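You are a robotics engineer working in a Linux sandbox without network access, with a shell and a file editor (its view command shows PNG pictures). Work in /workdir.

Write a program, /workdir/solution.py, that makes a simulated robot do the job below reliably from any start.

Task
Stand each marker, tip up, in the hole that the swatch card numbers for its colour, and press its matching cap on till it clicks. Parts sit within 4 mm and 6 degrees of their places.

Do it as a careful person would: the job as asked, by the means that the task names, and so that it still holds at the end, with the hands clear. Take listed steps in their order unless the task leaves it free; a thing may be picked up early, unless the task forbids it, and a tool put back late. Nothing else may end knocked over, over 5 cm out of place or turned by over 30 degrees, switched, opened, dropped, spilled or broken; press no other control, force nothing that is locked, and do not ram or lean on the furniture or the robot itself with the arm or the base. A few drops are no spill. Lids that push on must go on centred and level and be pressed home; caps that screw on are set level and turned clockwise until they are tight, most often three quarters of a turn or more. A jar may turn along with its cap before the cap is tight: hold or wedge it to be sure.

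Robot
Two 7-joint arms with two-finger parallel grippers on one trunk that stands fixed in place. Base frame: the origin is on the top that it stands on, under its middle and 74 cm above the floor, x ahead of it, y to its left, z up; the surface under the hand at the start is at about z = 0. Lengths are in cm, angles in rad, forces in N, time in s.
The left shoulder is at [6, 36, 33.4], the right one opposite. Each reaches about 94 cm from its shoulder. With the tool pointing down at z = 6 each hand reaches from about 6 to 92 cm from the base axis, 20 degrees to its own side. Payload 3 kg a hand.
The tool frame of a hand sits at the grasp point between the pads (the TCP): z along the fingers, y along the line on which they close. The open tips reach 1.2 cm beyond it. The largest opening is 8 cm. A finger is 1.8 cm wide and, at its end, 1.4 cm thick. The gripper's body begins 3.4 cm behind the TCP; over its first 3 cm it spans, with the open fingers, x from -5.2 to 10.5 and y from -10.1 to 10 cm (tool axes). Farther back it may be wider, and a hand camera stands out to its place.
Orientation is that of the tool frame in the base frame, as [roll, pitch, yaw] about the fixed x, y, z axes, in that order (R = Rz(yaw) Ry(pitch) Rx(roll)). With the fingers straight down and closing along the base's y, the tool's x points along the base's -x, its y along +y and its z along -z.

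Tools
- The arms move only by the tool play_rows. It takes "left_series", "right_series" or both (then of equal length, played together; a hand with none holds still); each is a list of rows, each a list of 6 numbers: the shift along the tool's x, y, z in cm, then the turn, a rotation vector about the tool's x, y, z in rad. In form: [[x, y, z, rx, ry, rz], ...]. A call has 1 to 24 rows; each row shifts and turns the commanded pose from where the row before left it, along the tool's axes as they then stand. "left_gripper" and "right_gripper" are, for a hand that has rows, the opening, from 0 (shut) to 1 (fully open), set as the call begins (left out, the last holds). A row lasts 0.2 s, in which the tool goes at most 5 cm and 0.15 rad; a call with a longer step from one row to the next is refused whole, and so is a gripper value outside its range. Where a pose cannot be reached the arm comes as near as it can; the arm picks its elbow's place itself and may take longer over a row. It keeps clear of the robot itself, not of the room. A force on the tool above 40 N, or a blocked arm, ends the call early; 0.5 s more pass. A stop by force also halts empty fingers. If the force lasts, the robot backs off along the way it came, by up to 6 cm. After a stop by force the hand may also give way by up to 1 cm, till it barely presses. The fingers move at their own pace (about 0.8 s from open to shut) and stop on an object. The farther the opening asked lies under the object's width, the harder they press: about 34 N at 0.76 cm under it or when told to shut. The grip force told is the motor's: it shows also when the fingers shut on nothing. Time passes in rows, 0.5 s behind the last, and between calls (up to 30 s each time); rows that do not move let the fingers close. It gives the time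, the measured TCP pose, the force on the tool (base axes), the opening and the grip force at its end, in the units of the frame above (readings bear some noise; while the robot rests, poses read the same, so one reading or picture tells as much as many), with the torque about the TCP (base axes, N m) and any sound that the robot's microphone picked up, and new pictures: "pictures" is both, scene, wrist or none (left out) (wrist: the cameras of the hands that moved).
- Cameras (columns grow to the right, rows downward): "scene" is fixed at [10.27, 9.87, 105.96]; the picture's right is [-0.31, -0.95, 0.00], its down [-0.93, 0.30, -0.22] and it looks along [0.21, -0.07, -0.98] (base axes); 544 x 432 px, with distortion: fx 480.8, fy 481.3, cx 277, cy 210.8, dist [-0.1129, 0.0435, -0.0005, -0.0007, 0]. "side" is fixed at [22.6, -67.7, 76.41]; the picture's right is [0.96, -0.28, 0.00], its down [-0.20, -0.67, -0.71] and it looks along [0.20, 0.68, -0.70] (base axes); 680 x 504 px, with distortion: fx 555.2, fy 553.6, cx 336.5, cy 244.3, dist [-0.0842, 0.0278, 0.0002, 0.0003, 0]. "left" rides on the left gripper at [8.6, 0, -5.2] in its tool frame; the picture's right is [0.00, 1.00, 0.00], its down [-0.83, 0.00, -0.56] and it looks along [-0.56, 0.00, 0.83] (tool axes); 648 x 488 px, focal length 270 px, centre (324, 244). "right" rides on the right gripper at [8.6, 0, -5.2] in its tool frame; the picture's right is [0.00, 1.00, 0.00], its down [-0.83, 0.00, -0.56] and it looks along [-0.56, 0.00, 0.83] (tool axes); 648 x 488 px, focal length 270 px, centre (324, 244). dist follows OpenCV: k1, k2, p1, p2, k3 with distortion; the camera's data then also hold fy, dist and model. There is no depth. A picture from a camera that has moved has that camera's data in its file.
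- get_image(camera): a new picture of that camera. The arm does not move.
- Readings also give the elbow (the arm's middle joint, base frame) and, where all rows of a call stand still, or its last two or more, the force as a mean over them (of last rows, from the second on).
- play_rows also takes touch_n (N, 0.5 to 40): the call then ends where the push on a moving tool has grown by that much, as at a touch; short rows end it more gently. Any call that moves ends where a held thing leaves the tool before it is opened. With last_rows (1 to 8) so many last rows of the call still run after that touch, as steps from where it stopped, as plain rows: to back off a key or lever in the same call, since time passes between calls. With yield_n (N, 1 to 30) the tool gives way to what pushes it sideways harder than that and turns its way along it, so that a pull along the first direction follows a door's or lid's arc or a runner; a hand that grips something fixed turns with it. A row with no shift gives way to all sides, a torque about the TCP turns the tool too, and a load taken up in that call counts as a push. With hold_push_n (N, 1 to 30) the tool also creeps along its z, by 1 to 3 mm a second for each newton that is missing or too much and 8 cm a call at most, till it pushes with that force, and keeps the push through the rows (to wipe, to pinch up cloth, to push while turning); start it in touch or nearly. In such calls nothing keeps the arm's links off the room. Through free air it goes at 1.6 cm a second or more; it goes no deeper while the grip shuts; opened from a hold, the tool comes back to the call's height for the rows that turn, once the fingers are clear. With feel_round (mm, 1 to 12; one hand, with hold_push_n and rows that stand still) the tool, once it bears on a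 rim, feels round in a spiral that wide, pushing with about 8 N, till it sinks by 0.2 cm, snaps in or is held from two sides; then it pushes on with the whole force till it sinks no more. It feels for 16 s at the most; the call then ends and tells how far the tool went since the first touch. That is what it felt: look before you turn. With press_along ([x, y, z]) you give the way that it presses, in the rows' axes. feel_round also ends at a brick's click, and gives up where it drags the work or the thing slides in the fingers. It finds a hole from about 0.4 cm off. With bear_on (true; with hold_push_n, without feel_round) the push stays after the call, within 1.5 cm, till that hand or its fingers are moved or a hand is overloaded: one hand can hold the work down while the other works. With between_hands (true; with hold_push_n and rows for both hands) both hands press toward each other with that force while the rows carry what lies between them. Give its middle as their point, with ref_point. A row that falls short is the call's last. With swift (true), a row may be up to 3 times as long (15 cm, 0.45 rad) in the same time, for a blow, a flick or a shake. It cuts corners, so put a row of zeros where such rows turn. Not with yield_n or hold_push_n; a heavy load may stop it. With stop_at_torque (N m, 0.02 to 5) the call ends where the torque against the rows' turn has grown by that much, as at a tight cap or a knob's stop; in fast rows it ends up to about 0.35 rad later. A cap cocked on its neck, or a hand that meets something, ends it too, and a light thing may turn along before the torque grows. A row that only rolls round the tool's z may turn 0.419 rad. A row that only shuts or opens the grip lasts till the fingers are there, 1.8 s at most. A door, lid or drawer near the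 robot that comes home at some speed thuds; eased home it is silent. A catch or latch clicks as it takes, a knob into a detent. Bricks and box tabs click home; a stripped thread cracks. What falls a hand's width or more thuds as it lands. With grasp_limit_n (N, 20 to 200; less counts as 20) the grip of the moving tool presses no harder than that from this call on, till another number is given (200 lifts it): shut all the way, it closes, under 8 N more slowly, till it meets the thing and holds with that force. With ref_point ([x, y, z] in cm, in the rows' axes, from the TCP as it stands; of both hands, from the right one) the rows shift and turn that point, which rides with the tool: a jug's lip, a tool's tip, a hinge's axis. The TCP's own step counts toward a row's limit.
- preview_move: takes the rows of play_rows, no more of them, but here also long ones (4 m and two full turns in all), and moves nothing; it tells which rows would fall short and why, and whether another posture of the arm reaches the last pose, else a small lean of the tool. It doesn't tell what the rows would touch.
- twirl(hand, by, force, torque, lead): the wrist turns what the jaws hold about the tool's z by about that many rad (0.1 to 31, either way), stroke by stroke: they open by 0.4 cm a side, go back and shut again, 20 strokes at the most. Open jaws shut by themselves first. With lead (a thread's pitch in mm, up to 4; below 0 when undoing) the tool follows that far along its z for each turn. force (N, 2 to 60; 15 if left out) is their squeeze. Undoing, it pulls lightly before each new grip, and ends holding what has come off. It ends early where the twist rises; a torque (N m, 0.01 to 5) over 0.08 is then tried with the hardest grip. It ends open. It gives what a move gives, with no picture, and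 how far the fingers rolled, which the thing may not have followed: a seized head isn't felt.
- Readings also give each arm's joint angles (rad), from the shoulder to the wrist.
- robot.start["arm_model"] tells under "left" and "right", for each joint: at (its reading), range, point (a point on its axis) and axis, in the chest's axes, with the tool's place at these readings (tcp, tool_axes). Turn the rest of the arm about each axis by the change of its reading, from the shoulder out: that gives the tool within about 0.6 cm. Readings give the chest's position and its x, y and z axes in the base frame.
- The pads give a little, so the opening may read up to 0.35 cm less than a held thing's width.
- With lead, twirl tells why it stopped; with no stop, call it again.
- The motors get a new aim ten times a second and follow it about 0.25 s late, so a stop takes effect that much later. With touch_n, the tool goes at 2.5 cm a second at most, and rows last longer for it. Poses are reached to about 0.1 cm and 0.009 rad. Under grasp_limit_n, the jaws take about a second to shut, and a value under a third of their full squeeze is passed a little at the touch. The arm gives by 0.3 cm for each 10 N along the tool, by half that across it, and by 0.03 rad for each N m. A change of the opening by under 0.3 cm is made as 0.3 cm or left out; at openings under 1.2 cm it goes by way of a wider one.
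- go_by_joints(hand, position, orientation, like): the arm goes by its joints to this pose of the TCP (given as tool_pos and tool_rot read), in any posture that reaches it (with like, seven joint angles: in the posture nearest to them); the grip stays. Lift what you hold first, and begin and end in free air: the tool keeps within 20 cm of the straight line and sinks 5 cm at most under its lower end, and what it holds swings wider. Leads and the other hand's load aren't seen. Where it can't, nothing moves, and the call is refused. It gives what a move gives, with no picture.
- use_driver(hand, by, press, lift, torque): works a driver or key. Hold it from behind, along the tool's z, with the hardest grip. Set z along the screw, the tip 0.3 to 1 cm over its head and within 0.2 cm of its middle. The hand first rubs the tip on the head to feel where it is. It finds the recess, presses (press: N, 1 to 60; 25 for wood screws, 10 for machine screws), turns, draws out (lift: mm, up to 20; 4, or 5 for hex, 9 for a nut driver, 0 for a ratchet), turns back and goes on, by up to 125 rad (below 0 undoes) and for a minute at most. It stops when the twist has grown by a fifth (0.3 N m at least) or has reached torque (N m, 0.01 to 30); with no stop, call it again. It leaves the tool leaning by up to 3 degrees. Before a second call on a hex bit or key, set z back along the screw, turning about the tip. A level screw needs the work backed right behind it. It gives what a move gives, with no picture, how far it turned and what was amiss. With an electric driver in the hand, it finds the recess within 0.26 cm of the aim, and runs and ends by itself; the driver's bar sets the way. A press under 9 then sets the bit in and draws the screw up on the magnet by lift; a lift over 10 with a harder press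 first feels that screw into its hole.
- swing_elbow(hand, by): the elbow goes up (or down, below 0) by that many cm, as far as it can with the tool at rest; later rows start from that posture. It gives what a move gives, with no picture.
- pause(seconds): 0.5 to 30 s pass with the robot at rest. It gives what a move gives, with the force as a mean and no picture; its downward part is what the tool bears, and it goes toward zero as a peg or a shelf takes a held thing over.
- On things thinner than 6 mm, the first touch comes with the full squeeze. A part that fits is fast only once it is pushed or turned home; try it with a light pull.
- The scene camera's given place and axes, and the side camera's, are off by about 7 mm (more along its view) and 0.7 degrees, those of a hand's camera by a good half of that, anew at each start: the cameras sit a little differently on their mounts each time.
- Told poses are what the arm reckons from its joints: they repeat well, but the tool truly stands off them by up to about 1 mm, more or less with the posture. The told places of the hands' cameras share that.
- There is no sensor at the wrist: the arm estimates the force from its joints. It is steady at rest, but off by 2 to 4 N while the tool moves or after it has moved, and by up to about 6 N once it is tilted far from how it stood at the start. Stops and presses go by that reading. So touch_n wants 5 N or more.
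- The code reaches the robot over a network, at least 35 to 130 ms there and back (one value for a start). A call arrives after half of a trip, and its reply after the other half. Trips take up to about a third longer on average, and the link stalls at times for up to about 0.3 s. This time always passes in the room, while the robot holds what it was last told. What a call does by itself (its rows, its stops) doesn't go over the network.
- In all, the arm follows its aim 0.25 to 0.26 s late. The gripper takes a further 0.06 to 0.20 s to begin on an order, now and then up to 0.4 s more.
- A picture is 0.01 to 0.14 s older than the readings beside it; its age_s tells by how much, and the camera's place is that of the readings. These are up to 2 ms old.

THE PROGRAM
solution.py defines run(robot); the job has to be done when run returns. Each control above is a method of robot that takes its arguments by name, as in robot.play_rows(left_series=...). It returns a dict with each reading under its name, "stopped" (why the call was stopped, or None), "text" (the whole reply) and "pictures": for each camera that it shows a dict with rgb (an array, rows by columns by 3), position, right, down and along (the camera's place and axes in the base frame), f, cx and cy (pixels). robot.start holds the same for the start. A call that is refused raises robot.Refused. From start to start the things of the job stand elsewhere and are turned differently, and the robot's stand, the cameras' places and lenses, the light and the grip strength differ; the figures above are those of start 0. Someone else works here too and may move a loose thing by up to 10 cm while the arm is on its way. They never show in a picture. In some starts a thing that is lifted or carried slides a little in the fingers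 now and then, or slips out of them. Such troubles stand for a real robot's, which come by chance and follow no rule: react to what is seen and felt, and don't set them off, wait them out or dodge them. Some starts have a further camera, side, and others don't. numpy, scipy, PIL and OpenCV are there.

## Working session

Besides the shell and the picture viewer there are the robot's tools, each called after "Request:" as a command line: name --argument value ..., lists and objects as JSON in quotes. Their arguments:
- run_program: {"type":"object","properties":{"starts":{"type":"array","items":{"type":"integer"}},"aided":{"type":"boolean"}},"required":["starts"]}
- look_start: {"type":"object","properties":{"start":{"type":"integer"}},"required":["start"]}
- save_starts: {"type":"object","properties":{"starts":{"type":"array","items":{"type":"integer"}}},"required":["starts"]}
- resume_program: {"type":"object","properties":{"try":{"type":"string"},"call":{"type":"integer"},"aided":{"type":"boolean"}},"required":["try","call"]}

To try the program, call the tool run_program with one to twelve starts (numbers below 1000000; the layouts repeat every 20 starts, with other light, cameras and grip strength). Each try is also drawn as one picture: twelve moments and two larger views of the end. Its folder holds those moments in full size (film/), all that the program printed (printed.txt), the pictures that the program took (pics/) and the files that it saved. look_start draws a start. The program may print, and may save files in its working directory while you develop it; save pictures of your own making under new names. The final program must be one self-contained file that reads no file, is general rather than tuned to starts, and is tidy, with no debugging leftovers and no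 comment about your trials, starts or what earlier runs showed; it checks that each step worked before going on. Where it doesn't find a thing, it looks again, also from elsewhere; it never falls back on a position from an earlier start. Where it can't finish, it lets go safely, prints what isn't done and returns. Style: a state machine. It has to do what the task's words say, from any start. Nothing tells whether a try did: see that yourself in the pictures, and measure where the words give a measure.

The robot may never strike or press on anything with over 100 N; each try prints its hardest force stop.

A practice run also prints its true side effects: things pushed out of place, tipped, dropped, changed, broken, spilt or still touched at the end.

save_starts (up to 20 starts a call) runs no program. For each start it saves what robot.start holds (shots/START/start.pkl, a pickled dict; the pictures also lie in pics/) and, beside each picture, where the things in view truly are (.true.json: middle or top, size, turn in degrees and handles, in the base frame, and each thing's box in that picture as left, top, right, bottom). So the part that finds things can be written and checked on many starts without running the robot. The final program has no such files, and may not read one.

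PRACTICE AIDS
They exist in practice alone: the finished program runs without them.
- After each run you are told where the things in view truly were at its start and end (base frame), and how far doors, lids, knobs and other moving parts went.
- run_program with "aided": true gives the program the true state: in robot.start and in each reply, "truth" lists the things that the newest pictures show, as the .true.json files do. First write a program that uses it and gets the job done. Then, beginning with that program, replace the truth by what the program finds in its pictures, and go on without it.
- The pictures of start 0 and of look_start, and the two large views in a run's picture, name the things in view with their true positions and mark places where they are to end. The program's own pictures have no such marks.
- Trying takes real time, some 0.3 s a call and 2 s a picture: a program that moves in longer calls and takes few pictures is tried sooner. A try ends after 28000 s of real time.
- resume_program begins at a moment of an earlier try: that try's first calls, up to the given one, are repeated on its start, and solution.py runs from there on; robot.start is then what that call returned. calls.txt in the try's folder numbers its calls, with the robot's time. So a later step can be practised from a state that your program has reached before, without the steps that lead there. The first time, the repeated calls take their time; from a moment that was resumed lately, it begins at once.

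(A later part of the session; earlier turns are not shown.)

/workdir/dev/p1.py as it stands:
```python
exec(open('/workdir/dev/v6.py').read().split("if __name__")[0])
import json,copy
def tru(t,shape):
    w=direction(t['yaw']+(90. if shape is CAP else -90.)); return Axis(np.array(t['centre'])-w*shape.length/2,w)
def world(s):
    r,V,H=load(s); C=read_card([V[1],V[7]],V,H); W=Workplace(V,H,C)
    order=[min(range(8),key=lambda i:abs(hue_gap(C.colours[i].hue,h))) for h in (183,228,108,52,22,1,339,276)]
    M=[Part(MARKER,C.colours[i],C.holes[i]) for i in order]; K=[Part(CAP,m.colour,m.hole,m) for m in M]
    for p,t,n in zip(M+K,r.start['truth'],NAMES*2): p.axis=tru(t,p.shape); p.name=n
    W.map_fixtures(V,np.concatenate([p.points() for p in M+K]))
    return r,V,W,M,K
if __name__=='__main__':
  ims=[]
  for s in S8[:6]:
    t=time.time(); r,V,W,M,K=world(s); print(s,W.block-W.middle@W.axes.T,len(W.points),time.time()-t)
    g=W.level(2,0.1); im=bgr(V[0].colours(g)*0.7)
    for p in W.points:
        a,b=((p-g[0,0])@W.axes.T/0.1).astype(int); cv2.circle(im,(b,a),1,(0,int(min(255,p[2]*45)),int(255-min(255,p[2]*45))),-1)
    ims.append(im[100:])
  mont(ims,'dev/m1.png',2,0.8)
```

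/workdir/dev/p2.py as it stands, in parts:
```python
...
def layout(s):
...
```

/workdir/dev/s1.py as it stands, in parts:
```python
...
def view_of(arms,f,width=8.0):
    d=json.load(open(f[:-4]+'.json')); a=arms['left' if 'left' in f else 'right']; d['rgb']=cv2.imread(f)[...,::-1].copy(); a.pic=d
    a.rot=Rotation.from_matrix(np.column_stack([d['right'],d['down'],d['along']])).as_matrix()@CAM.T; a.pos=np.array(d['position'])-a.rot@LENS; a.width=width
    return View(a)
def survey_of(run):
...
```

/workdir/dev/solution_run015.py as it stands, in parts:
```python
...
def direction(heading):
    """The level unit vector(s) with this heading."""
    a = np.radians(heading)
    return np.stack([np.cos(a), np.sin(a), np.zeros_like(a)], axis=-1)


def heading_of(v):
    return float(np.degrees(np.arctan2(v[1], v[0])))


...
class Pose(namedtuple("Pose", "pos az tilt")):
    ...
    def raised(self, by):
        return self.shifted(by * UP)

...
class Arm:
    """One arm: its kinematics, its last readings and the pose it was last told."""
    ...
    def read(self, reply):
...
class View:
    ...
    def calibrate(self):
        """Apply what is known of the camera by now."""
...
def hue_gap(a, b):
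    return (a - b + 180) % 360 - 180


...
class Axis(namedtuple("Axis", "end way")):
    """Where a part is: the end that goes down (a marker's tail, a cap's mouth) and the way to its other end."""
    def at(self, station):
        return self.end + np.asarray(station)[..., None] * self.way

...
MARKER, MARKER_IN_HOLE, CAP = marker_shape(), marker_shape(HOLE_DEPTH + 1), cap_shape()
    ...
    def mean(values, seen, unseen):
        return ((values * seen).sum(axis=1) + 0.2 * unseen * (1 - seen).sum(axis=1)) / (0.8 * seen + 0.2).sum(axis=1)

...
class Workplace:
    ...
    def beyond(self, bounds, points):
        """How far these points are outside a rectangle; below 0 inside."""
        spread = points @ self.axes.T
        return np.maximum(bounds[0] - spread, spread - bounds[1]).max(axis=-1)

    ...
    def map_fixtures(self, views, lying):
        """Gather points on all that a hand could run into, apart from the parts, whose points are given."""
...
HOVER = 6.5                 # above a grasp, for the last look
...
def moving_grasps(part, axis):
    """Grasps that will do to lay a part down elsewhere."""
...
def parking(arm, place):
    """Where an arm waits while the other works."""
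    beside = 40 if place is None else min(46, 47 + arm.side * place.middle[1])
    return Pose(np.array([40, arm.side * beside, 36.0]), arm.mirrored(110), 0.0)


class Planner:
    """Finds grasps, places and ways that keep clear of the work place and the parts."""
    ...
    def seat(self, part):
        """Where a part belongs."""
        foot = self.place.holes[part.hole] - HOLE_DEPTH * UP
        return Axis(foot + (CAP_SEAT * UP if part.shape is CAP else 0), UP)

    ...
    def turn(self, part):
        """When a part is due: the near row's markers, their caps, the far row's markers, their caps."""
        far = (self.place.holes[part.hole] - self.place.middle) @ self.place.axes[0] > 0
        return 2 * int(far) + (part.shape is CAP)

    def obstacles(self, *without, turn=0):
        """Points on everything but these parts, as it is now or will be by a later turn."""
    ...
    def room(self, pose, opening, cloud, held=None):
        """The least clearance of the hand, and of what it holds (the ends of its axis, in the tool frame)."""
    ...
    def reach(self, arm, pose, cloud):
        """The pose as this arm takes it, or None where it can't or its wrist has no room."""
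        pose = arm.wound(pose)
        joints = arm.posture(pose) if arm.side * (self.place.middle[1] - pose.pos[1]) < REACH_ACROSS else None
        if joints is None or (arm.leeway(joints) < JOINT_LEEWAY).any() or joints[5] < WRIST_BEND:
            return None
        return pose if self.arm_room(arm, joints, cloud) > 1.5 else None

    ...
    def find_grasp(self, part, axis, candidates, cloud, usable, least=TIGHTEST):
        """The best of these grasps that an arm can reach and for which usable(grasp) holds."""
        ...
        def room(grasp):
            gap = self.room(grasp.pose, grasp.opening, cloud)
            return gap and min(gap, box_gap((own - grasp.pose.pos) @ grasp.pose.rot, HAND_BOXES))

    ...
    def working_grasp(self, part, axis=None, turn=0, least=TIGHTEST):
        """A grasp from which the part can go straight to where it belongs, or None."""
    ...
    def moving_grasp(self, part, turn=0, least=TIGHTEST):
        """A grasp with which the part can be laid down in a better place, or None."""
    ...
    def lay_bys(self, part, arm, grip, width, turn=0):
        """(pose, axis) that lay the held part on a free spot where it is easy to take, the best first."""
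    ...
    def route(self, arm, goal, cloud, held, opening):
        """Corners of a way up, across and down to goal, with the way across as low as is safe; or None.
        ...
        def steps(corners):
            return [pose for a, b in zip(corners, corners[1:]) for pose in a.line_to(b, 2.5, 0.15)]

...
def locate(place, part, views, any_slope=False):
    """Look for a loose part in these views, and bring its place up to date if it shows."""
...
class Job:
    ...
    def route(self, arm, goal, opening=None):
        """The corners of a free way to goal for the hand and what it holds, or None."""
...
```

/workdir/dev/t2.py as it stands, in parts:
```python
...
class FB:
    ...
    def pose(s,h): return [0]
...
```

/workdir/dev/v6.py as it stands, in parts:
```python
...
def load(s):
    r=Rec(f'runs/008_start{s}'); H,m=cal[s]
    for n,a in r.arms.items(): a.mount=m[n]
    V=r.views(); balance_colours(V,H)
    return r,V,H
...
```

View /workdir/dev/m1.png

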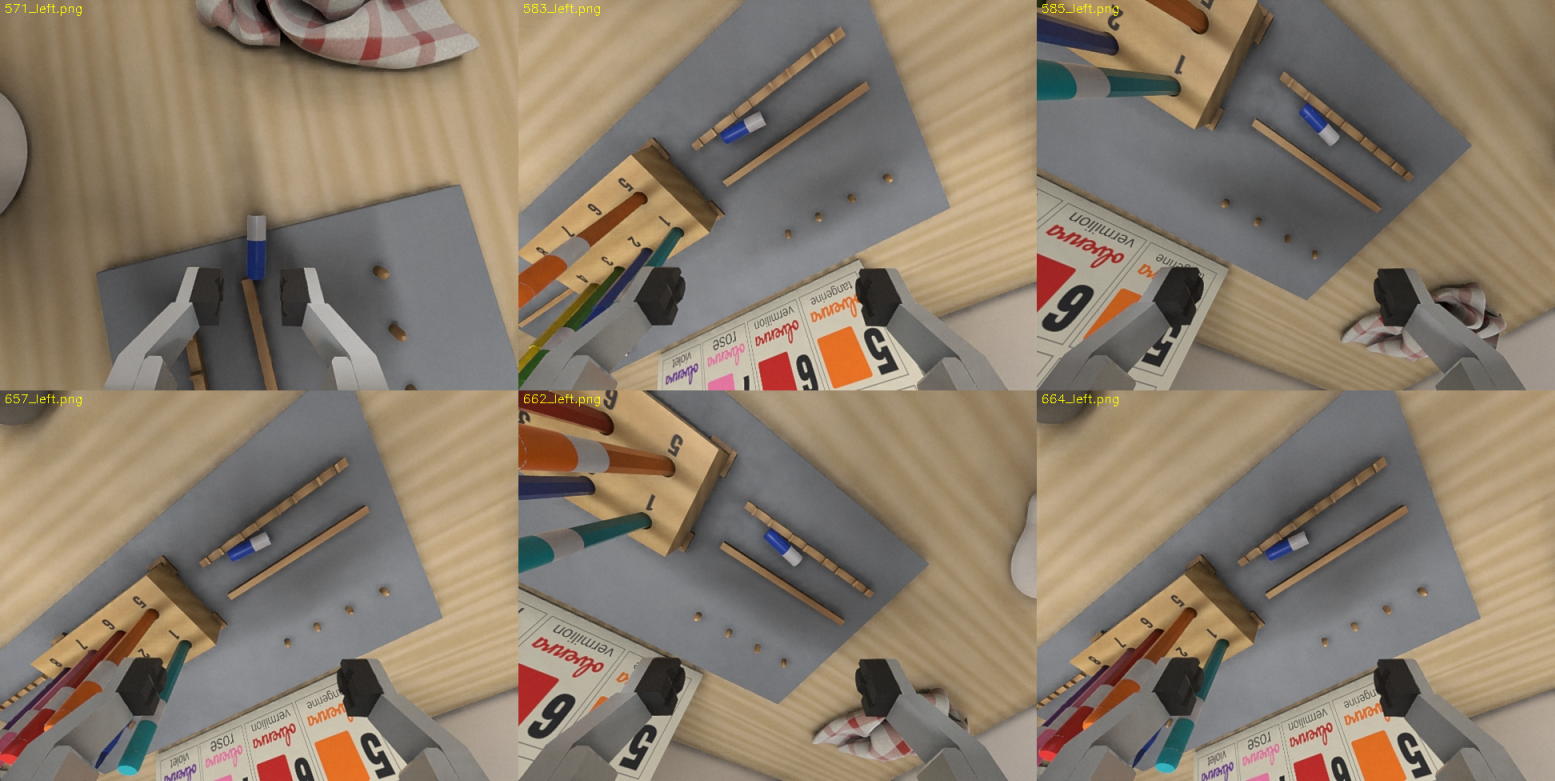

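```bash
cd /workdir && export OMP_NUM_THREADS=1 && cat dev/p6.py; cat dev/p6_c1.txt dev/p6_c2.txt dev/p5_c1.txt dev/p5_c2.txt; sed -n 1,60p src/d_parts.py; sed -n 1,22p src/e_scene.py
```

```text
# a due part lands somewhere at random: can it be finished?
exec(open('/workdir/dev/p2.py').read().split("\nif __name__")[0])
kind,seed,N=sys.argv[1],int(sys.argv[2]),int(sys.argv[3]); rng=np.random.default_rng(seed); R=[]; t0=time.time()
for it in range(N):
    if time.time()-t0>500: break
    s=int(rng.integers(20)); j=layout(s); P=j.planner; W=j.place
    p=(j.markers if kind=='m' else j.caps)[rng.integers(8)]
    P.rests=[q.axis for q in j.markers]
    for q in P.parts:
        if q is not p and (P.turn(q)<P.turn(p) or P.turn(q)==P.turn(p) and rng.random()<.5): q.axis=P.seat(q); q.home=True
    cloud=P.obstacles(p); tree=cKDTree(cloud[:,:2]); L=p.shape.length
    while True:
        c=W.middle+[rng.uniform(-8,22),rng.uniform(-18,18),0]; w=direction(rng.uniform(0,360)); line=c+np.linspace(-.5,.5,15)[:,None]*L*w
        b=W.beyond(W.mat,line)
        if b.max()<0: z=W.mat_z
        elif b.min()>0.8: z=W.table_z
        else: continue
        if tree.query(line[:,:2])[0].min()>0.75: break
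    c[2]=z+p.shape.radius; p.axis=Axis(c-w*L/2,w); p.flat=True; t=time.time(); steps=[]
    for k in range(3):
        g=P.working_grasp(p,least=.35); rel=False
        if not g: g=P.moving_grasp(p,least=.35); rel=True
        if not g: g=P.working_grasp(p); rel=False
        if not g: g=P.moving_grasp(p); rel=True
        if not g:
            cl=P.obstacles(p); anyg=P.find_grasp(p,p.axis,moving_grasps(p,p.axis),cl,lambda g:True); steps.append('NOSPOT' if anyg else 'NOGRASP'); break
        g.arm.pose=parking(g.arm,j.place)
        if P.route(g.arm,g.pose.raised(HOVER),P.obstacles(),None,g.opening) is None: steps.append('noroute')
        if not rel: steps.append('ok'); break
        pose,p.axis=next(P.lay_bys(p,g.arm,g.grip,g.width)); steps.append('relay')
    R.append(steps[-1]=='ok' and 'noroute' not in steps)
    if not R[-1]: print(s,p.name,'turn',P.turn(p),'J',W.middle[:2].round(0),'off',(c-W.middle)[:2].round(0),'head %.0f'%heading_of(w),steps,'%.0fs'%(time.time()-t),flush=True)
print(kind,np.mean(R),len(R))
2 violet turn 1 J [27. -1.] off [  0. -12.] head -11 ['NOGRASP'] 4s
18 orange turn 1 J [27. -1.] off [-1. 15.] head 101 ['NOGRASP'] 4s
10 yellow turn 3 J [ 27. -11.] off [  6. -15.] head -159 ['relay', 'noroute', 'ok'] 8s
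4 pink turn 1 J [27. -1.] off [  1. -12.] head -176 ['NOGRASP'] 3s
c 0.9692307692307692 130
8 blue turn 3 J [27. -1.] off [ 7. -3.] head -67 ['NOGRASP'] 3s
11 pink turn 1 J [32. -1.] off [ 5. 17.] head 40 ['NOGRASP'] 3s
9 orange turn 1 J [27. -1.] off [-3. 13.] head -29 ['NOGRASP'] 2s
10 teal turn 3 J [ 27. -11.] off [ 1. 12.] head -166 ['NOGRASP'] 4s
c 0.9692307692307692 130
18 yellow turn 3 J [27. -1.] off [  4. -12.] head 142 ['NOGRASP'] 3s
1 orange turn 1 J [27. -1.] off [-13.  30.] head -166 ['NOGRASP'] 4s
0 yellow turn 3 J [32. -1.] off [-15. -27.] head 78 ['NOGRASP'] 5s
19 orange turn 1 J [32. -6.] off [-14. -29.] head 76 ['NOGRASP'] 6s
3 yellow turn 3 J [32.  4.] off [ -1. -13.] head -67 ['NOGRASP'] 3s
8 yellow turn 3 J [27. -1.] off [-15. -26.] head 76 ['NOGRASP'] 5s
12 teal turn 3 J [32.  4.] off [-4. 12.] head -166 ['NOGRASP'] 2s
8 green turn 3 J [27. -1.] off [-13. -28.] head 32 ['NOGRASP'] 5s
17 yellow turn 3 J [32. -6.] off [-11.  16.] head -106 ['NOGRASP'] 0s
7 violet turn 1 J [ 32. -11.] off [-15. -31.] head 118 ['NOGRASP'] 5s
4 yellow turn 3 J [27. -1.] off [-15.  23.] head -14 ['NOGRASP'] 4s
c 0.89 100
5 teal turn 3 J [27.  4.] off [-14.  24.] head -159 ['NOGRASP'] 5s
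2 red turn 1 J [27. -1.] off [-12. -32.] head -34 ['NOGRASP'] 4s
4 violet turn 1 J [27. -1.] off [ -6. -31.] head -39 ['NOGRASP'] 4s
16 violet turn 1 J [27. -1.] off [ -7. -28.] head 61 ['NOGRASP'] 5s
3 pink turn 1 J [32.  4.] off [-12. -29.] head -77 ['NOGRASP'] 1s
2 blue turn 3 J [27. -1.] off [18.  3.] head -115 ['NOSPOT'] 6s
14 orange turn 1 J [27. -1.] off [22. 31.] head 76 ['NOGRASP'] 0s
12 green turn 3 J [32.  4.] off [-15. -26.] head -44 ['NOSPOT'] 8s
16 blue turn 3 J [27. -1.] off [-14.  27.] head -159 ['NOGRASP'] 5s
14 violet turn 1 J [27. -1.] off [-15.  27.] head 7 ['NOGRASP'] 4s
c 0.9 100

# ---------------------------------------------------------------- markers and caps in pictures

class Colour(namedtuple("Colour", "hue saturation")):
    def match(self, rgb, spread=8.5):
        """From 0 to 1: how well these pixels fit the colour."""
        hue, saturation = hue_and_saturation(rgb)
        near = np.exp(-(hue_gap(hue, self.hue) / spread) ** 4)
        return near * ramp(saturation, 0.4 * self.saturation, 0.68 * self.saturation)

    def as_seen(self, rgb):
        """The colour as these pixels of a part show it, since shade tints it."""
        own = rgb[self.match(rgb, 26) > 0.5]
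        if len(own) < 3:
            return self
        hue, saturation = hue_and_saturation(own)
        return Colour(self.hue + np.median(hue_gap(hue, self.hue)), np.median(saturation))


def neutral(rgb):
    return 1 - ramp(hue_and_saturation(rgb)[1], 0.14, 0.28)


class Axis(namedtuple("Axis", "end way")):
    """Where a part is: the end that goes down (a marker's tail, a cap's mouth) and the way to its other end."""

    def at(self, station):
        return self.end + np.asarray(station)[..., None] * self.way

    def in_frame(self, pos, rot):
        return Axis((self.end - pos) @ rot, self.way @ rot)

    def from_frame(self, pos, rot):
        return Axis(pos + rot @ self.end, rot @ self.way)


# sides: (station, radius, kind of edge, section) along the outline.  rims: (station, radius, kind, +1 where it
# faces the far end).  skin, white, around: (station, sideways) of spots that show its colour, are white, are off it.
Shape = namedtuple("Shape", "name length radius profile sides rims skin white around anchor turn_step")
PAINT, WHITE, STEP = range(3)
SECTIONS = 3


def marker_shape(hidden=0.0):
    """A marker, without what lies below the hidden station."""
    profile = np.array([(0, 0.45), (0.2, 0.58), (2.95, 0.58), (3.0, 0.66), (10.7, 0.66), (10.75, 0.48), (12.1, 0.48),
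                        (12.95, 0.32), (13.0, 0.24), (14.3, 0.04)])
    stations = [*np.arange(0.4, 2.8, 0.3), *np.arange(3.4, 10.5, 0.7), *np.arange(11.0, 12.9, 0.3), 13.25, 13.5, 13.75]
    sides = [(s, np.interp(s, *profile.T), PAINT, np.searchsorted((3, 10.7), s)) for s in stations]
    rims = [(0.0, 0.45, PAINT, -1), (2.97, 0.6, STEP, -1), (10.72, 0.6, STEP, 1), (12.95, 0.29, STEP, 1)]
    skin = [*product((0.4, 1.0, 1.7, 2.4), (-0.35, 0, 0.35)), *product((11.1, 11.7, 12.3), (-0.2, 0.2)), (12.7, 0)]
    around = [*product((0.5, 2, 4, 7, 10), (-1.15, 1.15)), *product((13.2, 13.7), (-0.65, 0.65)),
              *product((-0.5, -0.9, 14.8), (-0.3, 0.3))]
    sides, rims, skin, around = ([spot for spot in spots if not hidden or spot[0] > hidden] for spots in (sides, rims, skin, around))
    return Shape("marker", 14.3, 0.62, profile, np.array(sides), rims, np.array(skin), None, np.array(around), 1.5, 3.0)


def cap_shape():
    profile = np.array([(0, 0.7), (4.6, 0.7)])
    sides = [(s, 0.7, WHITE, 0) for s in np.arange(0.25, 1.6, 0.25)] + [(s, 0.7, PAINT, 1) for s in np.arange(2.1, 4.4, 0.25)]


# ---------------------------------------------------------------- the swatch card

Card = namedtuple("Card", "colours holes middle right up half_width half_height")


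def balance_colours(views, holes):
    """Set each camera's gains so that the mat beyond the block looks grey."""
    mat = plane_grid(holes.mean(axis=0) + [12, 0, -BLOCK_HEIGHT], 4, 12, 0.4).reshape(-1, 3)
    for arm in dict.fromkeys(view.arm for view in views):
        seen = [sample(view.raw, view.project(mat[view.shows(mat)])) for view in views if view.arm is arm]
        shares = np.concatenate(seen) + 1
        arm.gains = 1 / np.median(shares / shares.mean(axis=1, keepdims=True), axis=0)
    for view in views:
        view.calibrate()


def spot_swatches(view):
    """The solid squares of colour in a picture: (colour, middle pixel), or None unless there is one a hole."""
    hue, saturation = hue_and_saturation(view.rgb)
    vivid = (saturation > 0.33) & ~(wooden(view.rgb) & (saturation < 0.6)) & (view.unblocked > 0)
```

```bash
cd /workdir && export OMP_NUM_THREADS=1 && cat > dev/t1.py <<'EOF'
import sys; sys.argv=sys.argv[:1]
exec(open('/workdir/dev/s1.py').read().split("if __name__")[0])
run='015_start90'
W,views,cards,M,K,lying,arms,fs=survey_of(run); W.map_fixtures(views,lying)
class R: pass
r=R(); r.start=pickle.load(open('/workdir/shots/10/start.pkl','rb'))
A=[Arm(r,'left'),Arm(r,'right')]; P=Planner(W,A,M+K)
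for p in M+K: p.axis=P.seat(p); p.home=True
c=min(K,key=lambda p:abs(hue_gap(p.colour.hue,227))); c.home=False; c.axis=None
V=[view_of(arms,f'/workdir/runs/{run}/pics/{n}_left.png') for n in (583,585)]
for v in V: v.calibrate()
locate(W,c,V,any_slope=True); print(c.axis.at(CAP.length/2),c.axis.way,c.flat,c.sure,W.middle,W.mat_z,W.block)
pickle.dump((W.__dict__,tuple(c.axis)),open('/workdir/dev/cache/t1.pkl','wb')) if 0 else None
cloud=P.obstacles(c); near=cloud[np.linalg.norm((cloud-c.axis.at(2.3))[:,:2],axis=1)<4]; print('rail x',np.unique(near[:,0].round(1)),'z',np.unique(near[:,2].round(1)))
rows=[]
for cost,g in moving_grasps(c,c.axis):
    gap=P.room(g.pose,g.opening,cloud); low=P.room(g.pose,g.opening,cloud[cloud[:,2]<2.2]); high=P.room(g.pose,g.opening,cloud[cloud[:,2]>=2.2])
    rows.append((gap,low,high,cost,g))
rows.sort(key=lambda r:-r[0])
for gap,low,high,cost,g in rows[:25]:
    print('%.2f low %.2f high %.2f cost %.2f'%(gap,low,high,cost),g.pose.pos,round(g.pose.az),round(g.pose.tilt),'open %.1f'%g.opening,[[bool(P.reach(a,g.pose.raised(z),cloud)) for z in (0,HOVER)] for a in A])
print(P.moving_grasp(c))
EOF
time python3 dev/t1.py
```

```text
Traceback (most recent call last):
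  File "/workdir/dev/t1.py", line 12, in <module>
    locate(W,c,V,any_slope=True); print(c.axis.at(CAP.length/2),c.axis.way,c.flat,c.sure,W.middle,W.mat_z,W.block)
    ~~~~~~^^^^^^^^^^^^^^^^^^^^^^
  File "<string>", line 1491, in locate
  File "<string>", line 1012, in shift
AttributeError: 'NoneType' object has no attribute 'at'

real	0m38.981s
user	0m38.482s
sys	0m0.892s
```

```bash
cd /workdir && export OMP_NUM_THREADS=1 && sed -i 's/c.home=False; c.axis=None/c.home=c.sure=False; c.axis=None/' dev/t1.py && time python3 dev/t1.py; grep -n "RAIL_HEIGHT\|PEG_HEIGHT\|BLOCK_HEIGHT\|MAT_THICK" src/*.py | head -8; grep -n "def finger_boxes" -A14 src/*.py
```

```text
[25.32  8.51  1.8 ] [-0.16 -0.99  0.  ] True True [ 27.15 -10.48   5.3 ] 1.0966472185555407 [[ 21.2  -20.64]
 [ 31.7   -0.34]]
rail x [23.5 23.6 23.8 23.9 24.1 24.2 24.4 24.5 24.7 24.8 28.6 28.7 28.9 29.  29.2] z [1.9]
0.00 low 0.00 high 0.62 cost 0.00 [25.32  8.51  2.47] 81 0 open 2.5 [[False, True], [False, False]]
0.00 low 0.00 high 0.00 cost 0.00 [25.32  8.51  2.47] -99 0 open 2.5 [[False, False], [False, True]]
0.00 low 0.00 high 0.62 cost 0.05 [25.32  8.51  2.66] 81 -15 open 2.5 [[True, True], [False, False]]
0.00 low 0.00 high 0.00 cost 0.05 [25.32  8.51  2.66] -99 -15 open 2.5 [[False, False], [False, False]]
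0.00 low 0.00 high 0.62 cost 0.05 [25.32  8.51  2.66] 81 15 open 2.5 [[True, True], [False, False]]
0.00 low 0.00 high 0.62 cost 0.05 [25.32  8.51  2.66] -99 15 open 2.5 [[True, True], [True, True]]
0.00 low 0.00 high 0.00 cost 0.12 [25.32  8.51  2.74] 81 25 open 2.5 [[False, True], [False, False]]
0.00 low 0.00 high 0.62 cost 0.12 [25.32  8.51  2.74] -99 25 open 2.5 [[True, True], [True, True]]
0.00 low 0.00 high 0.62 cost 0.15 [25.5   9.56  2.47] 81 0 open 2.5 [[False, True], [False, False]]
0.00 low 0.00 high 0.62 cost 0.15 [25.17  7.61  2.47] 81 0 open 2.5 [[False, True], [False, False]]
0.00 low 0.00 high 0.62 cost 0.15 [25.5   9.56  2.47] -99 0 open 2.5 [[False, False], [True, True]]
0.00 low 0.00 high 0.00 cost 0.15 [25.17  7.61  2.47] -99 0 open 2.5 [[False, False], [False, True]]
0.00 low 0.00 high 0.62 cost 0.15 [25.32  8.51  2.74] 81 -25 open 2.5 [[True, True], [False, False]]
0.00 low 0.00 high 0.00 cost 0.15 [25.32  8.51  2.74] -99 -25 open 2.5 [[False, False], [False, False]]
0.00 low 0.00 high 0.00 cost 0.18 [25.32  8.51  2.76] 81 32 open 2.5 [[False, False], [False, False]]
0.00 low 0.00 high 0.62 cost 0.18 [25.32  8.51  2.76] -99 32 open 2.5 [[True, True], [True, True]]
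0.00 low 0.00 high 0.62 cost 0.20 [25.5   9.56  2.66] 81 -15 open 2.5 [[True, True], [False, False]]
0.00 low 0.00 high 0.62 cost 0.20 [25.17  7.61  2.66] 81 -15 open 2.5 [[True, True], [False, False]]
0.00 low 0.00 high 0.00 cost 0.20 [25.5   9.56  2.66] -99 -15 open 2.5 [[False, False], [False, False]]
0.00 low 0.00 high 0.00 cost 0.20 [25.17  7.61  2.66] -99 -15 open 2.5 [[False, False], [False, False]]
0.00 low 0.00 high 0.62 cost 0.20 [25.5   9.56  2.66] 81 15 open 2.5 [[True, True], [False, False]]
0.00 low 0.00 high 0.62 cost 0.20 [25.17  7.61  2.66] 81 15 open 2.5 [[True, True], [False, False]]
0.00 low 0.00 high 0.62 cost 0.20 [25.5   9.56  2.66] -99 15 open 2.5 [[True, True], [True, True]]
0.00 low 0.00 high 0.62 cost 0.20 [25.17  7.61  2.66] -99 15 open 2.5 [[True, True], [True, True]]
0.00 low 0.00 high 0.40 cost 0.20 [25.32  8.51  2.45] -189 0 open 5.8 [[False, True], [False, True]]
None
src/c_view.py:126:BLOCK_HEIGHT = 4.2
src/c_view.py:127:MAT_THICKNESS = 1.1
src/c_view.py:143:    cell, top = 0.1, BLOCK_HEIGHT + MAT_THICKNESS
src/e_scene.py:10:    mat = plane_grid(holes.mean(axis=0) + [12, 0, -BLOCK_HEIGHT], 4, 12, 0.4).reshape(-1, 3)
src/e_scene.py:121:PEG_HEIGHT = 1.3
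src/e_scene.py:122:RAIL_HEIGHT = 0.8
src/e_scene.py:150:        self.mat_z = self.middle[2] - BLOCK_HEIGHT
src/e_scene.py:151:        self.table_z = self.mat_z - MAT_THICKNESS
src/c_view.py:11:def finger_boxes(opening):
src/c_view.py-12-    """One finger as boxes (low and high corner) in the tool frame, from tip to root."""
src/c_view.py-13-    half = opening / 2
src/c_view.py-14-    return [((-0.9, half, -0.8), (0.9, half + 1.45, 1.2)),
src/c_view.py-15-            ((-0.95, half + 0.2, -1.6), (0.95, half + 2.1, -0.8)),
src/c_view.py-16-            ((-1.05, half + 0.6, -3.4), (1.05, half + 2.7, -1.6))]
src/c_view.py-17-
src/c_view.py-18-
src/c_view.py-19-def sample(image, uv):
src/c_view.py-20-    """The image, interpolated at these pixel places."""
src/c_view.py-21-    flat = np.asarray(uv, np.float32).reshape(-1, 2)
src/c_view.py-22-    rows = np.resize(flat, (len(flat) // 1024 + 1, 1024, 2))
src/c_view.py-23-    values = cv2.remap(image, rows, None, cv2.INTER_LINEAR, borderMode=cv2.BORDER_REPLICATE)
src/c_view.py-24-    return values.reshape(-1, *image.shape[2:])[:len(flat)].reshape(*uv.shape[:-1], *image.shape[2:])
src/c_view.py-25-
real	0m7.901s
user	0m7.776s
sys	0m0.248s
```

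```bash
cd /workdir && export OMP_NUM_THREADS=1 && python3 dev/seq.py $(ls runs | grep ^015_); cat dev/faults.py dev/replay.py dev/rec.py
```

```text
start81  S094lsss A132l(42,-11) A150l(30,15). A179r(30,-20). A206l(28,24). A234r(28,-30). A262l(39,9) S267ls A275l(39,11). A304l(43,32). A333r(47,1) A357l(39,-2). A381l(43,14) A398l(39,-0). A426r(30,-16). A452l(30,20). A476r(28,-25). A501l(28,29). A526r(37,-11) A542r(39,-8). A567r(45,-11) A588l(40,9). A614l(41,-16) A635r(36,-22). A661l(53,31) A685r(36,-22). B711l
start83  S086lsssss A132r(40,6) A154l(35,20). A181r(35,-16). A208l(33,29). A235r(33,-25). A262l(44,15) S265ls A271l(44,14). A298l(48,5) A313l(44,9). A340r(48,-15) A352r(44,-6)lll8 A381l(35,42) A398l(44,15). A426r(35,-11). A449l(35,25). A473r(33,-20). A498l(33,33). A523l(42,32). A549l(49,37)lll10 A579r(46,2) S582rs A587r(46,-1) A603r(44,-6). A628r(51,-20) A644r(44,-6). B671l
start84  S096lsss A134l(30,15). A162r(30,-20). A190l(28,24). A217r(28,-30). A247l(40,2) S255ls A268r(46,-29). A292r(36,-3) A310r(43,-28)lll10 A341l(37,8) A359l(40,9). A386l(43,31) A402l(39,9) S411ls A416l(40,7). A447r(30,-16). A473l(30,20). A497r(28,-25). A522l(28,28). A545l(43,-3) S562rs A567r(35,-26). A593r(45,-12) A608r(41,-11) A610r(41,-11). A639l(45,12) A660r(35,21). A685l(44,22) A704r(35,21). B730l
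start86  S087ls A098l(30,15). A126r(30,-21). A156l(28,24). A183r(28,-29). A212l(45,30). A244l(42,2) A264l(39,7). A294r(45,-10) A309r(39,-8). A338l(35,31) A355l(39,3). A382r(30,-16). A409l(30,20). A433r(28,-25). A458l(28,28). A484r(44,-31). A506r(39,-2) A524r(34,-24). A549r(40,-23) A564r(39,-11) S567rs A572r(39,-10). A598l(46,33) A612l(43,30). B637l
start87  S083lsss A118l(52,-12) A139l(35,5). A166r(35,-30). A193l(33,14). A220r(33,-39). A246r(46,-11). A273l(46,2). A297r(48,-37). A325r(43,-16) A342r(48,-39). A370r(35,-26). A395l(35,10). A419r(33,-35). A444l(33,19). A467l(45,-5). A490l(52,21). A516l(50,2) A531l(46,2). A558r(55,-43) S561rs A566r(57,-47). B591l
start89  S092rs A101r(46,7) S112ls A117l(30,15)lll8 A149r(30,-21). A178l(28,24). A206r(28,-29). A233r(42,-5). A256r(45,0) A273r(35,-21). A303r(43,18) A325l(36,13). A351l(47,31) A366l(43,31). A397r(30,-16). A423l(30,19). A447r(28,-25). A472l(28,28). A497l(39,9). A523r(44,-29). A549l(42,23) A562l(35,22). A587l(46,16) A608r(39,-11). B635l
start90  S087lsss A104l(30,5). A132r(30,-30). A162l(28,14). A189r(28,-40). A216l(43,5)lll10 A242l(37,-8) A263r(39,-10). A286r(42,-15) S305ls A310l(41,-8). A340r(42,-19) S348rs A361l(44,-26) A384r(39,-20). A413r(30,-26). A440l(30,10). A465r(28,-35). A491l(28,19). A519r(41,11). A542r(42,-39). A571l(30,22) S583ls A600r(42,-34) A615r(43,-38). S645ls B654l S657lsss B671l S674lsss B687l
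start92  S087lsss A121l(49,-10) A138l(35,20). A165r(35,-15). A191l(33,29). A218r(33,-24). A243r(44,2) S251rs A263l(45,17)lll8 A292l(48,34). A320l(47,8) A335l(45,6). A359l(45,-9) A381r(44,-1). A406l(35,25). A430r(33,-20). A455l(33,34). A479l(28,-11) S495rs A500r(35,-11). A524r(49,22). A548r(49,-5) A564r(44,-7). A589r(38,-7) A602r(44,-6). A625r(51,-15) A640r(40,-16). B667l
start96  S092lsss A130l(30,15). A158r(30,-20). A186l(28,24). A213r(28,-30). A241l(41,4). A264l(44,7). A287l(46,25) A305l(39,7). A331l(39,36) A344l(37,32)lll10 A375r(30,-16). A401l(30,20). A425r(28,-25). A451l(28,29). A477r(44,-2). A499r(42,20). A520r(45,-30). A546l(45,34) A563l(39,10). B588l
start97  S086lsss A121l(35,10). A148r(35,-26). A177l(33,19). A203r(33,-34). A230l(53,25). A256r(51,-7) A270r(44,-9). A296l(47,2) A312l(44,1). A336l(34,31) A351l(44,2) A353l(45,1). A381r(35,-21). A408l(35,15). A433r(33,-30). A459l(33,24). A481l(48,20). A508r(46,16) A523r(40,-30). A546r(50,-24) A561r(44,-16). A587r(49,-30) A603r(48,-33). B630l
start98  S094lsss A132l(30,15)lll8 A163r(30,-20). A191l(28,24). A218r(28,-29). A247l(45,-21). A271l(45,27). A297l(43,5) A319r(36,-13). A352l(35,35) A367l(40,10) A369l(40,10). A396r(30,-16). A423l(30,20). A447r(28,-25). A472l(28,29). A495l(43,-2) A507l(35,-21). A531l(35,2) S543ls A549l(40,4)lll10 A582r(44,-7) A603l(39,9). A628l(30,32) S639lssss A658l(30,32) A672l(39,7). B695l
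start99  S085lsss A120l(35,10). A148r(35,-25). A176l(33,19). A202r(33,-34). A226r(50,7). A252l(35,27). A279r(41,1) A293r(40,-34). A322l(47,-26) A346r(40,-26). A372r(35,-21). A398l(35,15). A423r(33,-30). A448l(33,24). A472l(46,4) A487l(44,6). A512l(50,13) A537r(44,-7). A560r(53,-34) A579r(40,-33) A581r(39,-33)lll8 A608l(29,31) A620l(47,27). B642l

# ---- practice only: faults of my own making
_F_={'rng':None}
def _faults(job):
    if _F_['rng'] is None:
        g=_F_['rng']=np.random.default_rng(int(abs(job.robot.start['right_tool_pos'][1]*1000+job.robot.start['left_tool_pos'][0]*37000)))
        o=g.permutation(8); _F_.update(drop={job.markers[o[0]],job.markers[o[1]],job.caps[o[2]]},tamp={job.caps[o[3]]},miss={job.caps[o[4]],job.caps[o[5]]})
    return _F_
_carry=Job.carry
def _c2(s):
    F=_faults(s); _F_['armed']=s.part in F['drop']; F['drop'].discard(s.part)
    try: return _carry(s)
    finally: _F_['armed']=False
Job.carry=_c2
_fly=Arm.fly
def _fly2(s,goal):
    if _F_.get('armed') and s is _R[0].job.arm and _R[0].job.grip is not None and np.linalg.norm((goal.pos-s.pose.pos)[:2])>3:
        _F_['armed']=False; share=_F_['rng'].uniform(0,0.9); _fly(s,s.pose.towards(goal,share)); s.set_fingers(2.2); s.set_fingers(0.0)
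        _log('    FAULT drop',_nm(_R[0].job.part),'share %.1f'%share,_F(s.pose)); return False
    return _fly(s,goal)
Arm.fly=_fly2
_press=Job.press
def _pr2(s):
    F=_faults(s)
    if s.part in F['tamp']:
        F['tamp'].discard(s.part); seat=s.planner.seat(s.part); m=s.part.marker; _log('    FAULT unpressed',_nm(s.part))
        s.stands(m,*s.line_up(m.axis.at(14.3),1.6,0.3))
        if s.thread(m.axis.at(NOSE),2.05,0.95):
            s.arm.feel(s.upright_at(seat.end+0.6*UP),step=0.3); s.let_go(seat,4.5); return State.CONFIRM
        s.lift_to(17.6)
    _F_['off']=s.part in F['miss']; F['miss'].discard(s.part)
    return _press(s)
Job.press=_pr2
_thread=Job.thread
def _t2(s,ledge,height,depth):
    if _F_.pop('off',False):
        d=_F_['rng'].choice([-.9,-.6,.6,.9]); ledge=ledge+d*direction(s.heading); _log('    FAULT miss',_nm(s.part),d)
    return _thread(s,ledge,height,depth)
Job.thread=_t2
# replays a recorded run with the program that made it: G,job=replay(name,call)
import pickle,glob,os,cv2,numpy as np
np.set_printoptions(precision=2,suppress=True,linewidth=200)
class Stop(BaseException): pass
class Replay:
    class Refused(Exception): pass
    def __init__(s,d,upto):
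        s.log=pickle.load(open(d+'/log.pkl','rb')); s.start=s.log[0][2]; s.i=0; s.upto=upto; s.n=0
        s.fs=sorted((f for f in glob.glob(d+'/pics/*.png') if not os.path.basename(f).startswith('000_')),key=lambda f:int(os.path.basename(f).split('_')[0]))
    def __getattr__(s,name):
        def call(**kw):
            s.i+=1
            if s.i>s.upto: raise Stop
            n,k,rep=s.log[s.i]; assert n==name,(s.i,n,name)
            if 'refused' in rep: raise s.Refused(rep['refused'])
            if name=='get_image':
                rep=dict(rep); c=kw['camera']; rep['pictures']={c:dict(rep['pictures'][c],rgb=cv2.imread(s.fs[s.n])[...,::-1].copy())}; s.n+=1
            return rep
        return call
def replay(name,upto):
    d='/workdir/runs/'+name; src=open(d+'/solution.py').read().split('# ---- practice only')[0]; G={}; exec(src,G)
    job=G['Job'](Replay(d,upto))
    try: job.run()
    except Stop: pass
    N='teal blue green yellow orange red pink violet'.split(); H=(183,228,108,52,22,1,339,276)
    job.by={p.shape.name[0]+N[min(range(8),key=lambda i:abs(G['hue_gap'](p.colour.hue,H[i])))]:p for p in job.markers+job.caps}
    return G,job

# ---- practice only: records every call
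import pickle as _pickle, time as _time, traceback as _tb
class _Recorder:
    def __init__(s, robot):
        s._r=robot; s.Refused=robot.Refused; s.start=robot.start; s.log=[('start',{},s._slim(robot.start))]; s.truth=robot.start.get('truth')
    def _slim(s,rep):
        d=dict(rep); d['pictures']={c:{k:v for k,v in p.items() if k!='rgb'} for c,p in rep.get('pictures',{}).items()}
        return d
    def __getattr__(s,name):
        f=getattr(s._r,name)
        def call(**kw):
            try: rep=f(**kw)
            except s.Refused as e:
                s.log.append((name,kw,{'refused':str(e)})); print('REFUSED',name,e); raise
            s.log.append((name,kw,s._slim(rep)))
            if rep.get('truth') is not None: s.truth=rep['truth']
            return rep
        return call
_run=run
def run(robot):
    r=_Recorder(robot); t=_time.time(); c=_time.process_time()
    try: _run(r)
    except Exception: print(_tb.format_exc())
    finally:
        _pickle.dump(r.log,open('log.pkl','wb')); print('calls',len(r.log),'wall',round(_time.time()-t),'cpu',round(_time.process_time()-c))
```

```bash
cd /workdir && export OMP_NUM_THREADS=1 && cat > dev/p7.py <<'EOF'
# a due cap lands at random and rolls until something stops it: can it be finished?
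exec(open('/workdir/dev/p2.py').read().split("\nif __name__")[0])
def case(seed):
    rng=np.random.default_rng(seed); s=int(rng.integers(20)); j=layout(s); P=j.planner; W=j.place
    p=j.caps[rng.integers(8)]; P.rests=[q.axis for q in j.markers]
    for q in P.parts:
        if q is not p and (P.turn(q)<P.turn(p) or P.turn(q)==P.turn(p) and rng.random()<.5): q.axis=P.seat(q); q.home=True
    cloud=P.obstacles(p); low=cloud[(cloud[:,2]<W.mat_z+1.5)&(cloud[:,2]>W.mat_z+0.2)]; tree=cKDTree(low[:,:2]); L=p.shape.length
    line=lambda c,w:c+np.linspace(-.5,.5,15)[:,None]*L*w
    gap=lambda c,w:tree.query(line(c,w)[:,:2])[0].min()
    while True:
        c=W.middle+[rng.uniform(-7,20),rng.uniform(-26,26),0]; h=rng.uniform(0,360); w=direction(h)
        if W.beyond(W.mat,line(c,w)).max()>0 or W.beyond(W.block,line(c,w)).min()<0.6 or gap(c,w)<0.6: continue
        n=direction(h+90); d=0
        while d<10 and gap(c+0.05*n,w)>0.55: c=c+0.05*n; d+=0.05
        if d>=10 or W.beyond(W.mat,line(c,w)).max()>0: continue
        pts=line(c,w); k=tree.query(pts[:,:2])[0].argmin()
        if k in(0,14):
            piv=pts[k]; sg=1 if k==0 else -1; most=rng.uniform(0,40); t=0
            while t<most:
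                w2=direction(h+sg*(t+1)); c2=piv+sg*L/2*w2
                if gap(c2,w2)<0.5: break
                t+=1; c,w=c2,w2
        break
    c[2]=W.mat_z+p.shape.radius; p.axis=Axis(c-w*L/2,w); p.flat=True
    return s,j,p,c,w
def finish(j,p):
    P=j.planner; steps=[]
    for k in range(4):
        g=P.working_grasp(p,least=.35); rel=False
        if not g: g=P.moving_grasp(p,least=.35); rel=True
        if not g: g=P.working_grasp(p); rel=False
        if not g: g=P.moving_grasp(p); rel=True
        if not g and hasattr(P,'shove'):
            sh=P.shove(p)
            if sh: steps.append('shove'); p.axis=sh.axis; continue
        if not g:
            cl=P.obstacles(p); anyg=P.find_grasp(p,p.axis,moving_grasps(p,p.axis),cl,lambda g:True); steps.append('NOSPOT' if anyg else 'NOGRASP'); break
        g.arm.pose=parking(g.arm,j.place)
        if P.route(g.arm,g.pose.raised(HOVER),P.obstacles(),None,g.opening) is None: steps.append('noroute')
        if not rel: steps.append('ok'); break
        pose,p.axis=next(P.lay_bys(p,g.arm,g.grip,g.width)); steps.append('relay')
    return steps
if __name__=='__main__':
    seeds=range(*map(int,sys.argv[1].split(':'))) if ':' in sys.argv[1] else map(int,sys.argv[1:]); R=[]; t0=time.time()
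    for seed in seeds:
        if time.time()-t0>520: break
        s,j,p,c,w=case(seed); t=time.time(); steps=finish(j,p); R.append(steps[-1]=='ok' and 'noroute' not in steps); W=j.place
        if not R[-1] or 'shove' in steps or ':' not in sys.argv[1]: print(seed,'L',s,p.name,'turn',j.planner.turn(p),'J',W.middle[:2].round(0),'off',(c-W.middle)[:2].round(1),'head %.0f'%heading_of(w),steps,'%.0fs'%(time.time()-t),flush=True)
    print(np.mean(R),len(R))
EOF
(python3 dev/p7.py 0:100 > dev/p7a.txt 2>&1 & python3 dev/p7.py 100:200 > dev/p7b.txt 2>&1; wait); cat dev/p7a.txt dev/p7b.txt
```

```text
2 L 16 green turn 3 J [27. -1.] off [ 3.3 14.3] head 68 ['NOGRASP'] 2s
5 L 13 pink turn 1 J [27. -6.] off [ 3.2 15.7] head 85 ['NOGRASP'] 3s
18 L 17 yellow turn 3 J [32. -6.] off [6.3 1. ] head 57 ['NOGRASP'] 2s
20 L 17 green turn 3 J [32. -6.] off [  3.4 -14.3] head 109 ['NOGRASP'] 2s
23 L 0 red turn 1 J [32. -1.] off [-1.2 11. ] head 172 ['NOGRASP'] 2s
25 L 10 blue turn 3 J [ 27. -11.] off [ -6.7 -10.9] head -3 ['NOGRASP'] 3s
33 L 17 yellow turn 3 J [32. -6.] off [  3.1 -15.1] head 90 ['NOGRASP'] 2s
39 L 19 orange turn 1 J [32. -6.] off [ 5.  17.8] head 44 ['NOGRASP'] 2s
40 L 11 red turn 1 J [32. -1.] off [6.2 1.2] head 119 ['NOGRASP'] 3s
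42 L 1 pink turn 1 J [27. -1.] off [-4.2 24.7] head -91 ['NOGRASP'] 2s
44 L 13 teal turn 3 J [27. -6.] off [5.6 6.1] head 78 ['NOGRASP'] 3s
48 L 2 yellow turn 3 J [27. -1.] off [ 5.8 -6.4] head 108 ['NOGRASP'] 2s
50 L 15 pink turn 1 J [27.  4.] off [ 5.3 -5.3] head 98 ['NOGRASP'] 2s
55 L 19 pink turn 1 J [32. -6.] off [12.7 11.3] head -106 ['NOGRASP'] 3s
59 L 15 orange turn 1 J [27.  4.] off [ 4.9 18.2] head 34 ['NOGRASP'] 3s
63 L 9 orange turn 1 J [27. -1.] off [ 5.5 -0.3] head 80 ['NOGRASP'] 2s
66 L 18 violet turn 1 J [27. -1.] off [ 5.5 18.5] head 37 ['NOGRASP'] 2s
67 L 15 yellow turn 3 J [27.  4.] off [ 5.3 -4.9] head 96 ['NOGRASP'] 2s
68 L 9 yellow turn 3 J [27. -1.] off [5.9 6.5] head 71 ['NOGRASP'] 2s
70 L 12 yellow turn 3 J [32.  4.] off [ 5.7 -0.2] head 76 ['NOGRASP'] 2s
82 L 14 violet turn 1 J [27. -1.] off [ 3.8 11.6] head 165 ['NOGRASP'] 2s
88 L 10 blue turn 3 J [ 27. -11.] off [  3.6 -15.9] head 75 ['NOGRASP'] 3s
94 L 0 blue turn 3 J [32. -1.] off [  2.  -12.6] head -157 ['NOGRASP'] 2s
97 L 2 red turn 1 J [27. -1.] off [-2.2 13.1] head 12 ['NOGRASP'] 2s
98 L 6 violet turn 1 J [27. -1.] off [5.4 2.5] head 98 ['NOGRASP'] 2s
0.75 100
105 L 5 red turn 1 J [27.  4.] off [5.1 5.3] head 90 ['NOGRASP'] 2s
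107 L 2 red turn 1 J [27. -1.] off [  5.6 -23.2] head 150 ['NOGRASP'] 2s
115 L 12 red turn 1 J [32.  4.] off [ -5.3 -21.4] head -119 ['NOGRASP'] 2s
116 L 4 blue turn 3 J [27. -1.] off [5.1 4.7] head 89 ['NOGRASP'] 2s
118 L 7 violet turn 1 J [ 32. -11.] off [18.1 -3.2] head -44 ['NOGRASP'] 2s
120 L 6 pink turn 1 J [27. -1.] off [ 9.6 -0.3] head -164 ['NOGRASP'] 2s
122 L 17 pink turn 1 J [32. -6.] off [-4.8 15.8] head -73 ['NOGRASP'] 2s
124 L 17 pink turn 1 J [32. -6.] off [ 6. -5.] head 112 ['NOGRASP'] 2s
126 L 6 teal turn 3 J [27. -1.] off [  3.4 -17.3] head 100 ['NOGRASP'] 2s
127 L 10 teal turn 3 J [ 27. -11.] off [ 3.  15.4] head 89 ['NOGRASP'] 2s
128 L 14 red turn 1 J [27. -1.] off [ 3.6 24.3] head 103 ['NOGRASP'] 2s
136 L 19 blue turn 3 J [32. -6.] off [  3.9 -15.4] head 68 ['NOGRASP'] 2s
158 L 8 violet turn 1 J [27. -1.] off [12.8 25.1] head 125 ['NOGRASP'] 3s
162 L 10 teal turn 3 J [ 27. -11.] off [ 5.7 -1.3] head 105 ['NOGRASP'] 3s
177 L 13 yellow turn 3 J [27. -6.] off [ 2.9 11.7] head -166 ['NOGRASP'] 2s
182 L 15 blue turn 3 J [27.  4.] off [5.9 9.2] head 90 ['NOGRASP'] 2s
186 L 0 orange turn 1 J [32. -1.] off [ 3.1 23.4] head 93 ['NOGRASP'] 2s
187 L 11 green turn 3 J [32. -1.] off [ 5.1 -3. ] head 90 ['NOGRASP'] 3s
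192 L 16 red turn 1 J [27. -1.] off [  3.  -20.7] head 89 ['NOGRASP'] 3s
194 L 18 pink turn 1 J [27. -1.] off [ 3.9 23.1] head 111 ['NOGRASP'] 3s
196 L 5 violet turn 1 J [27.  4.] off [5.9 5.1] head 111 ['NOGRASP'] 2s
199 L 8 red turn 1 J [27. -1.] off [ 4.8 25.8] head 89 ['NOGRASP'] 2s
0.78 100
```

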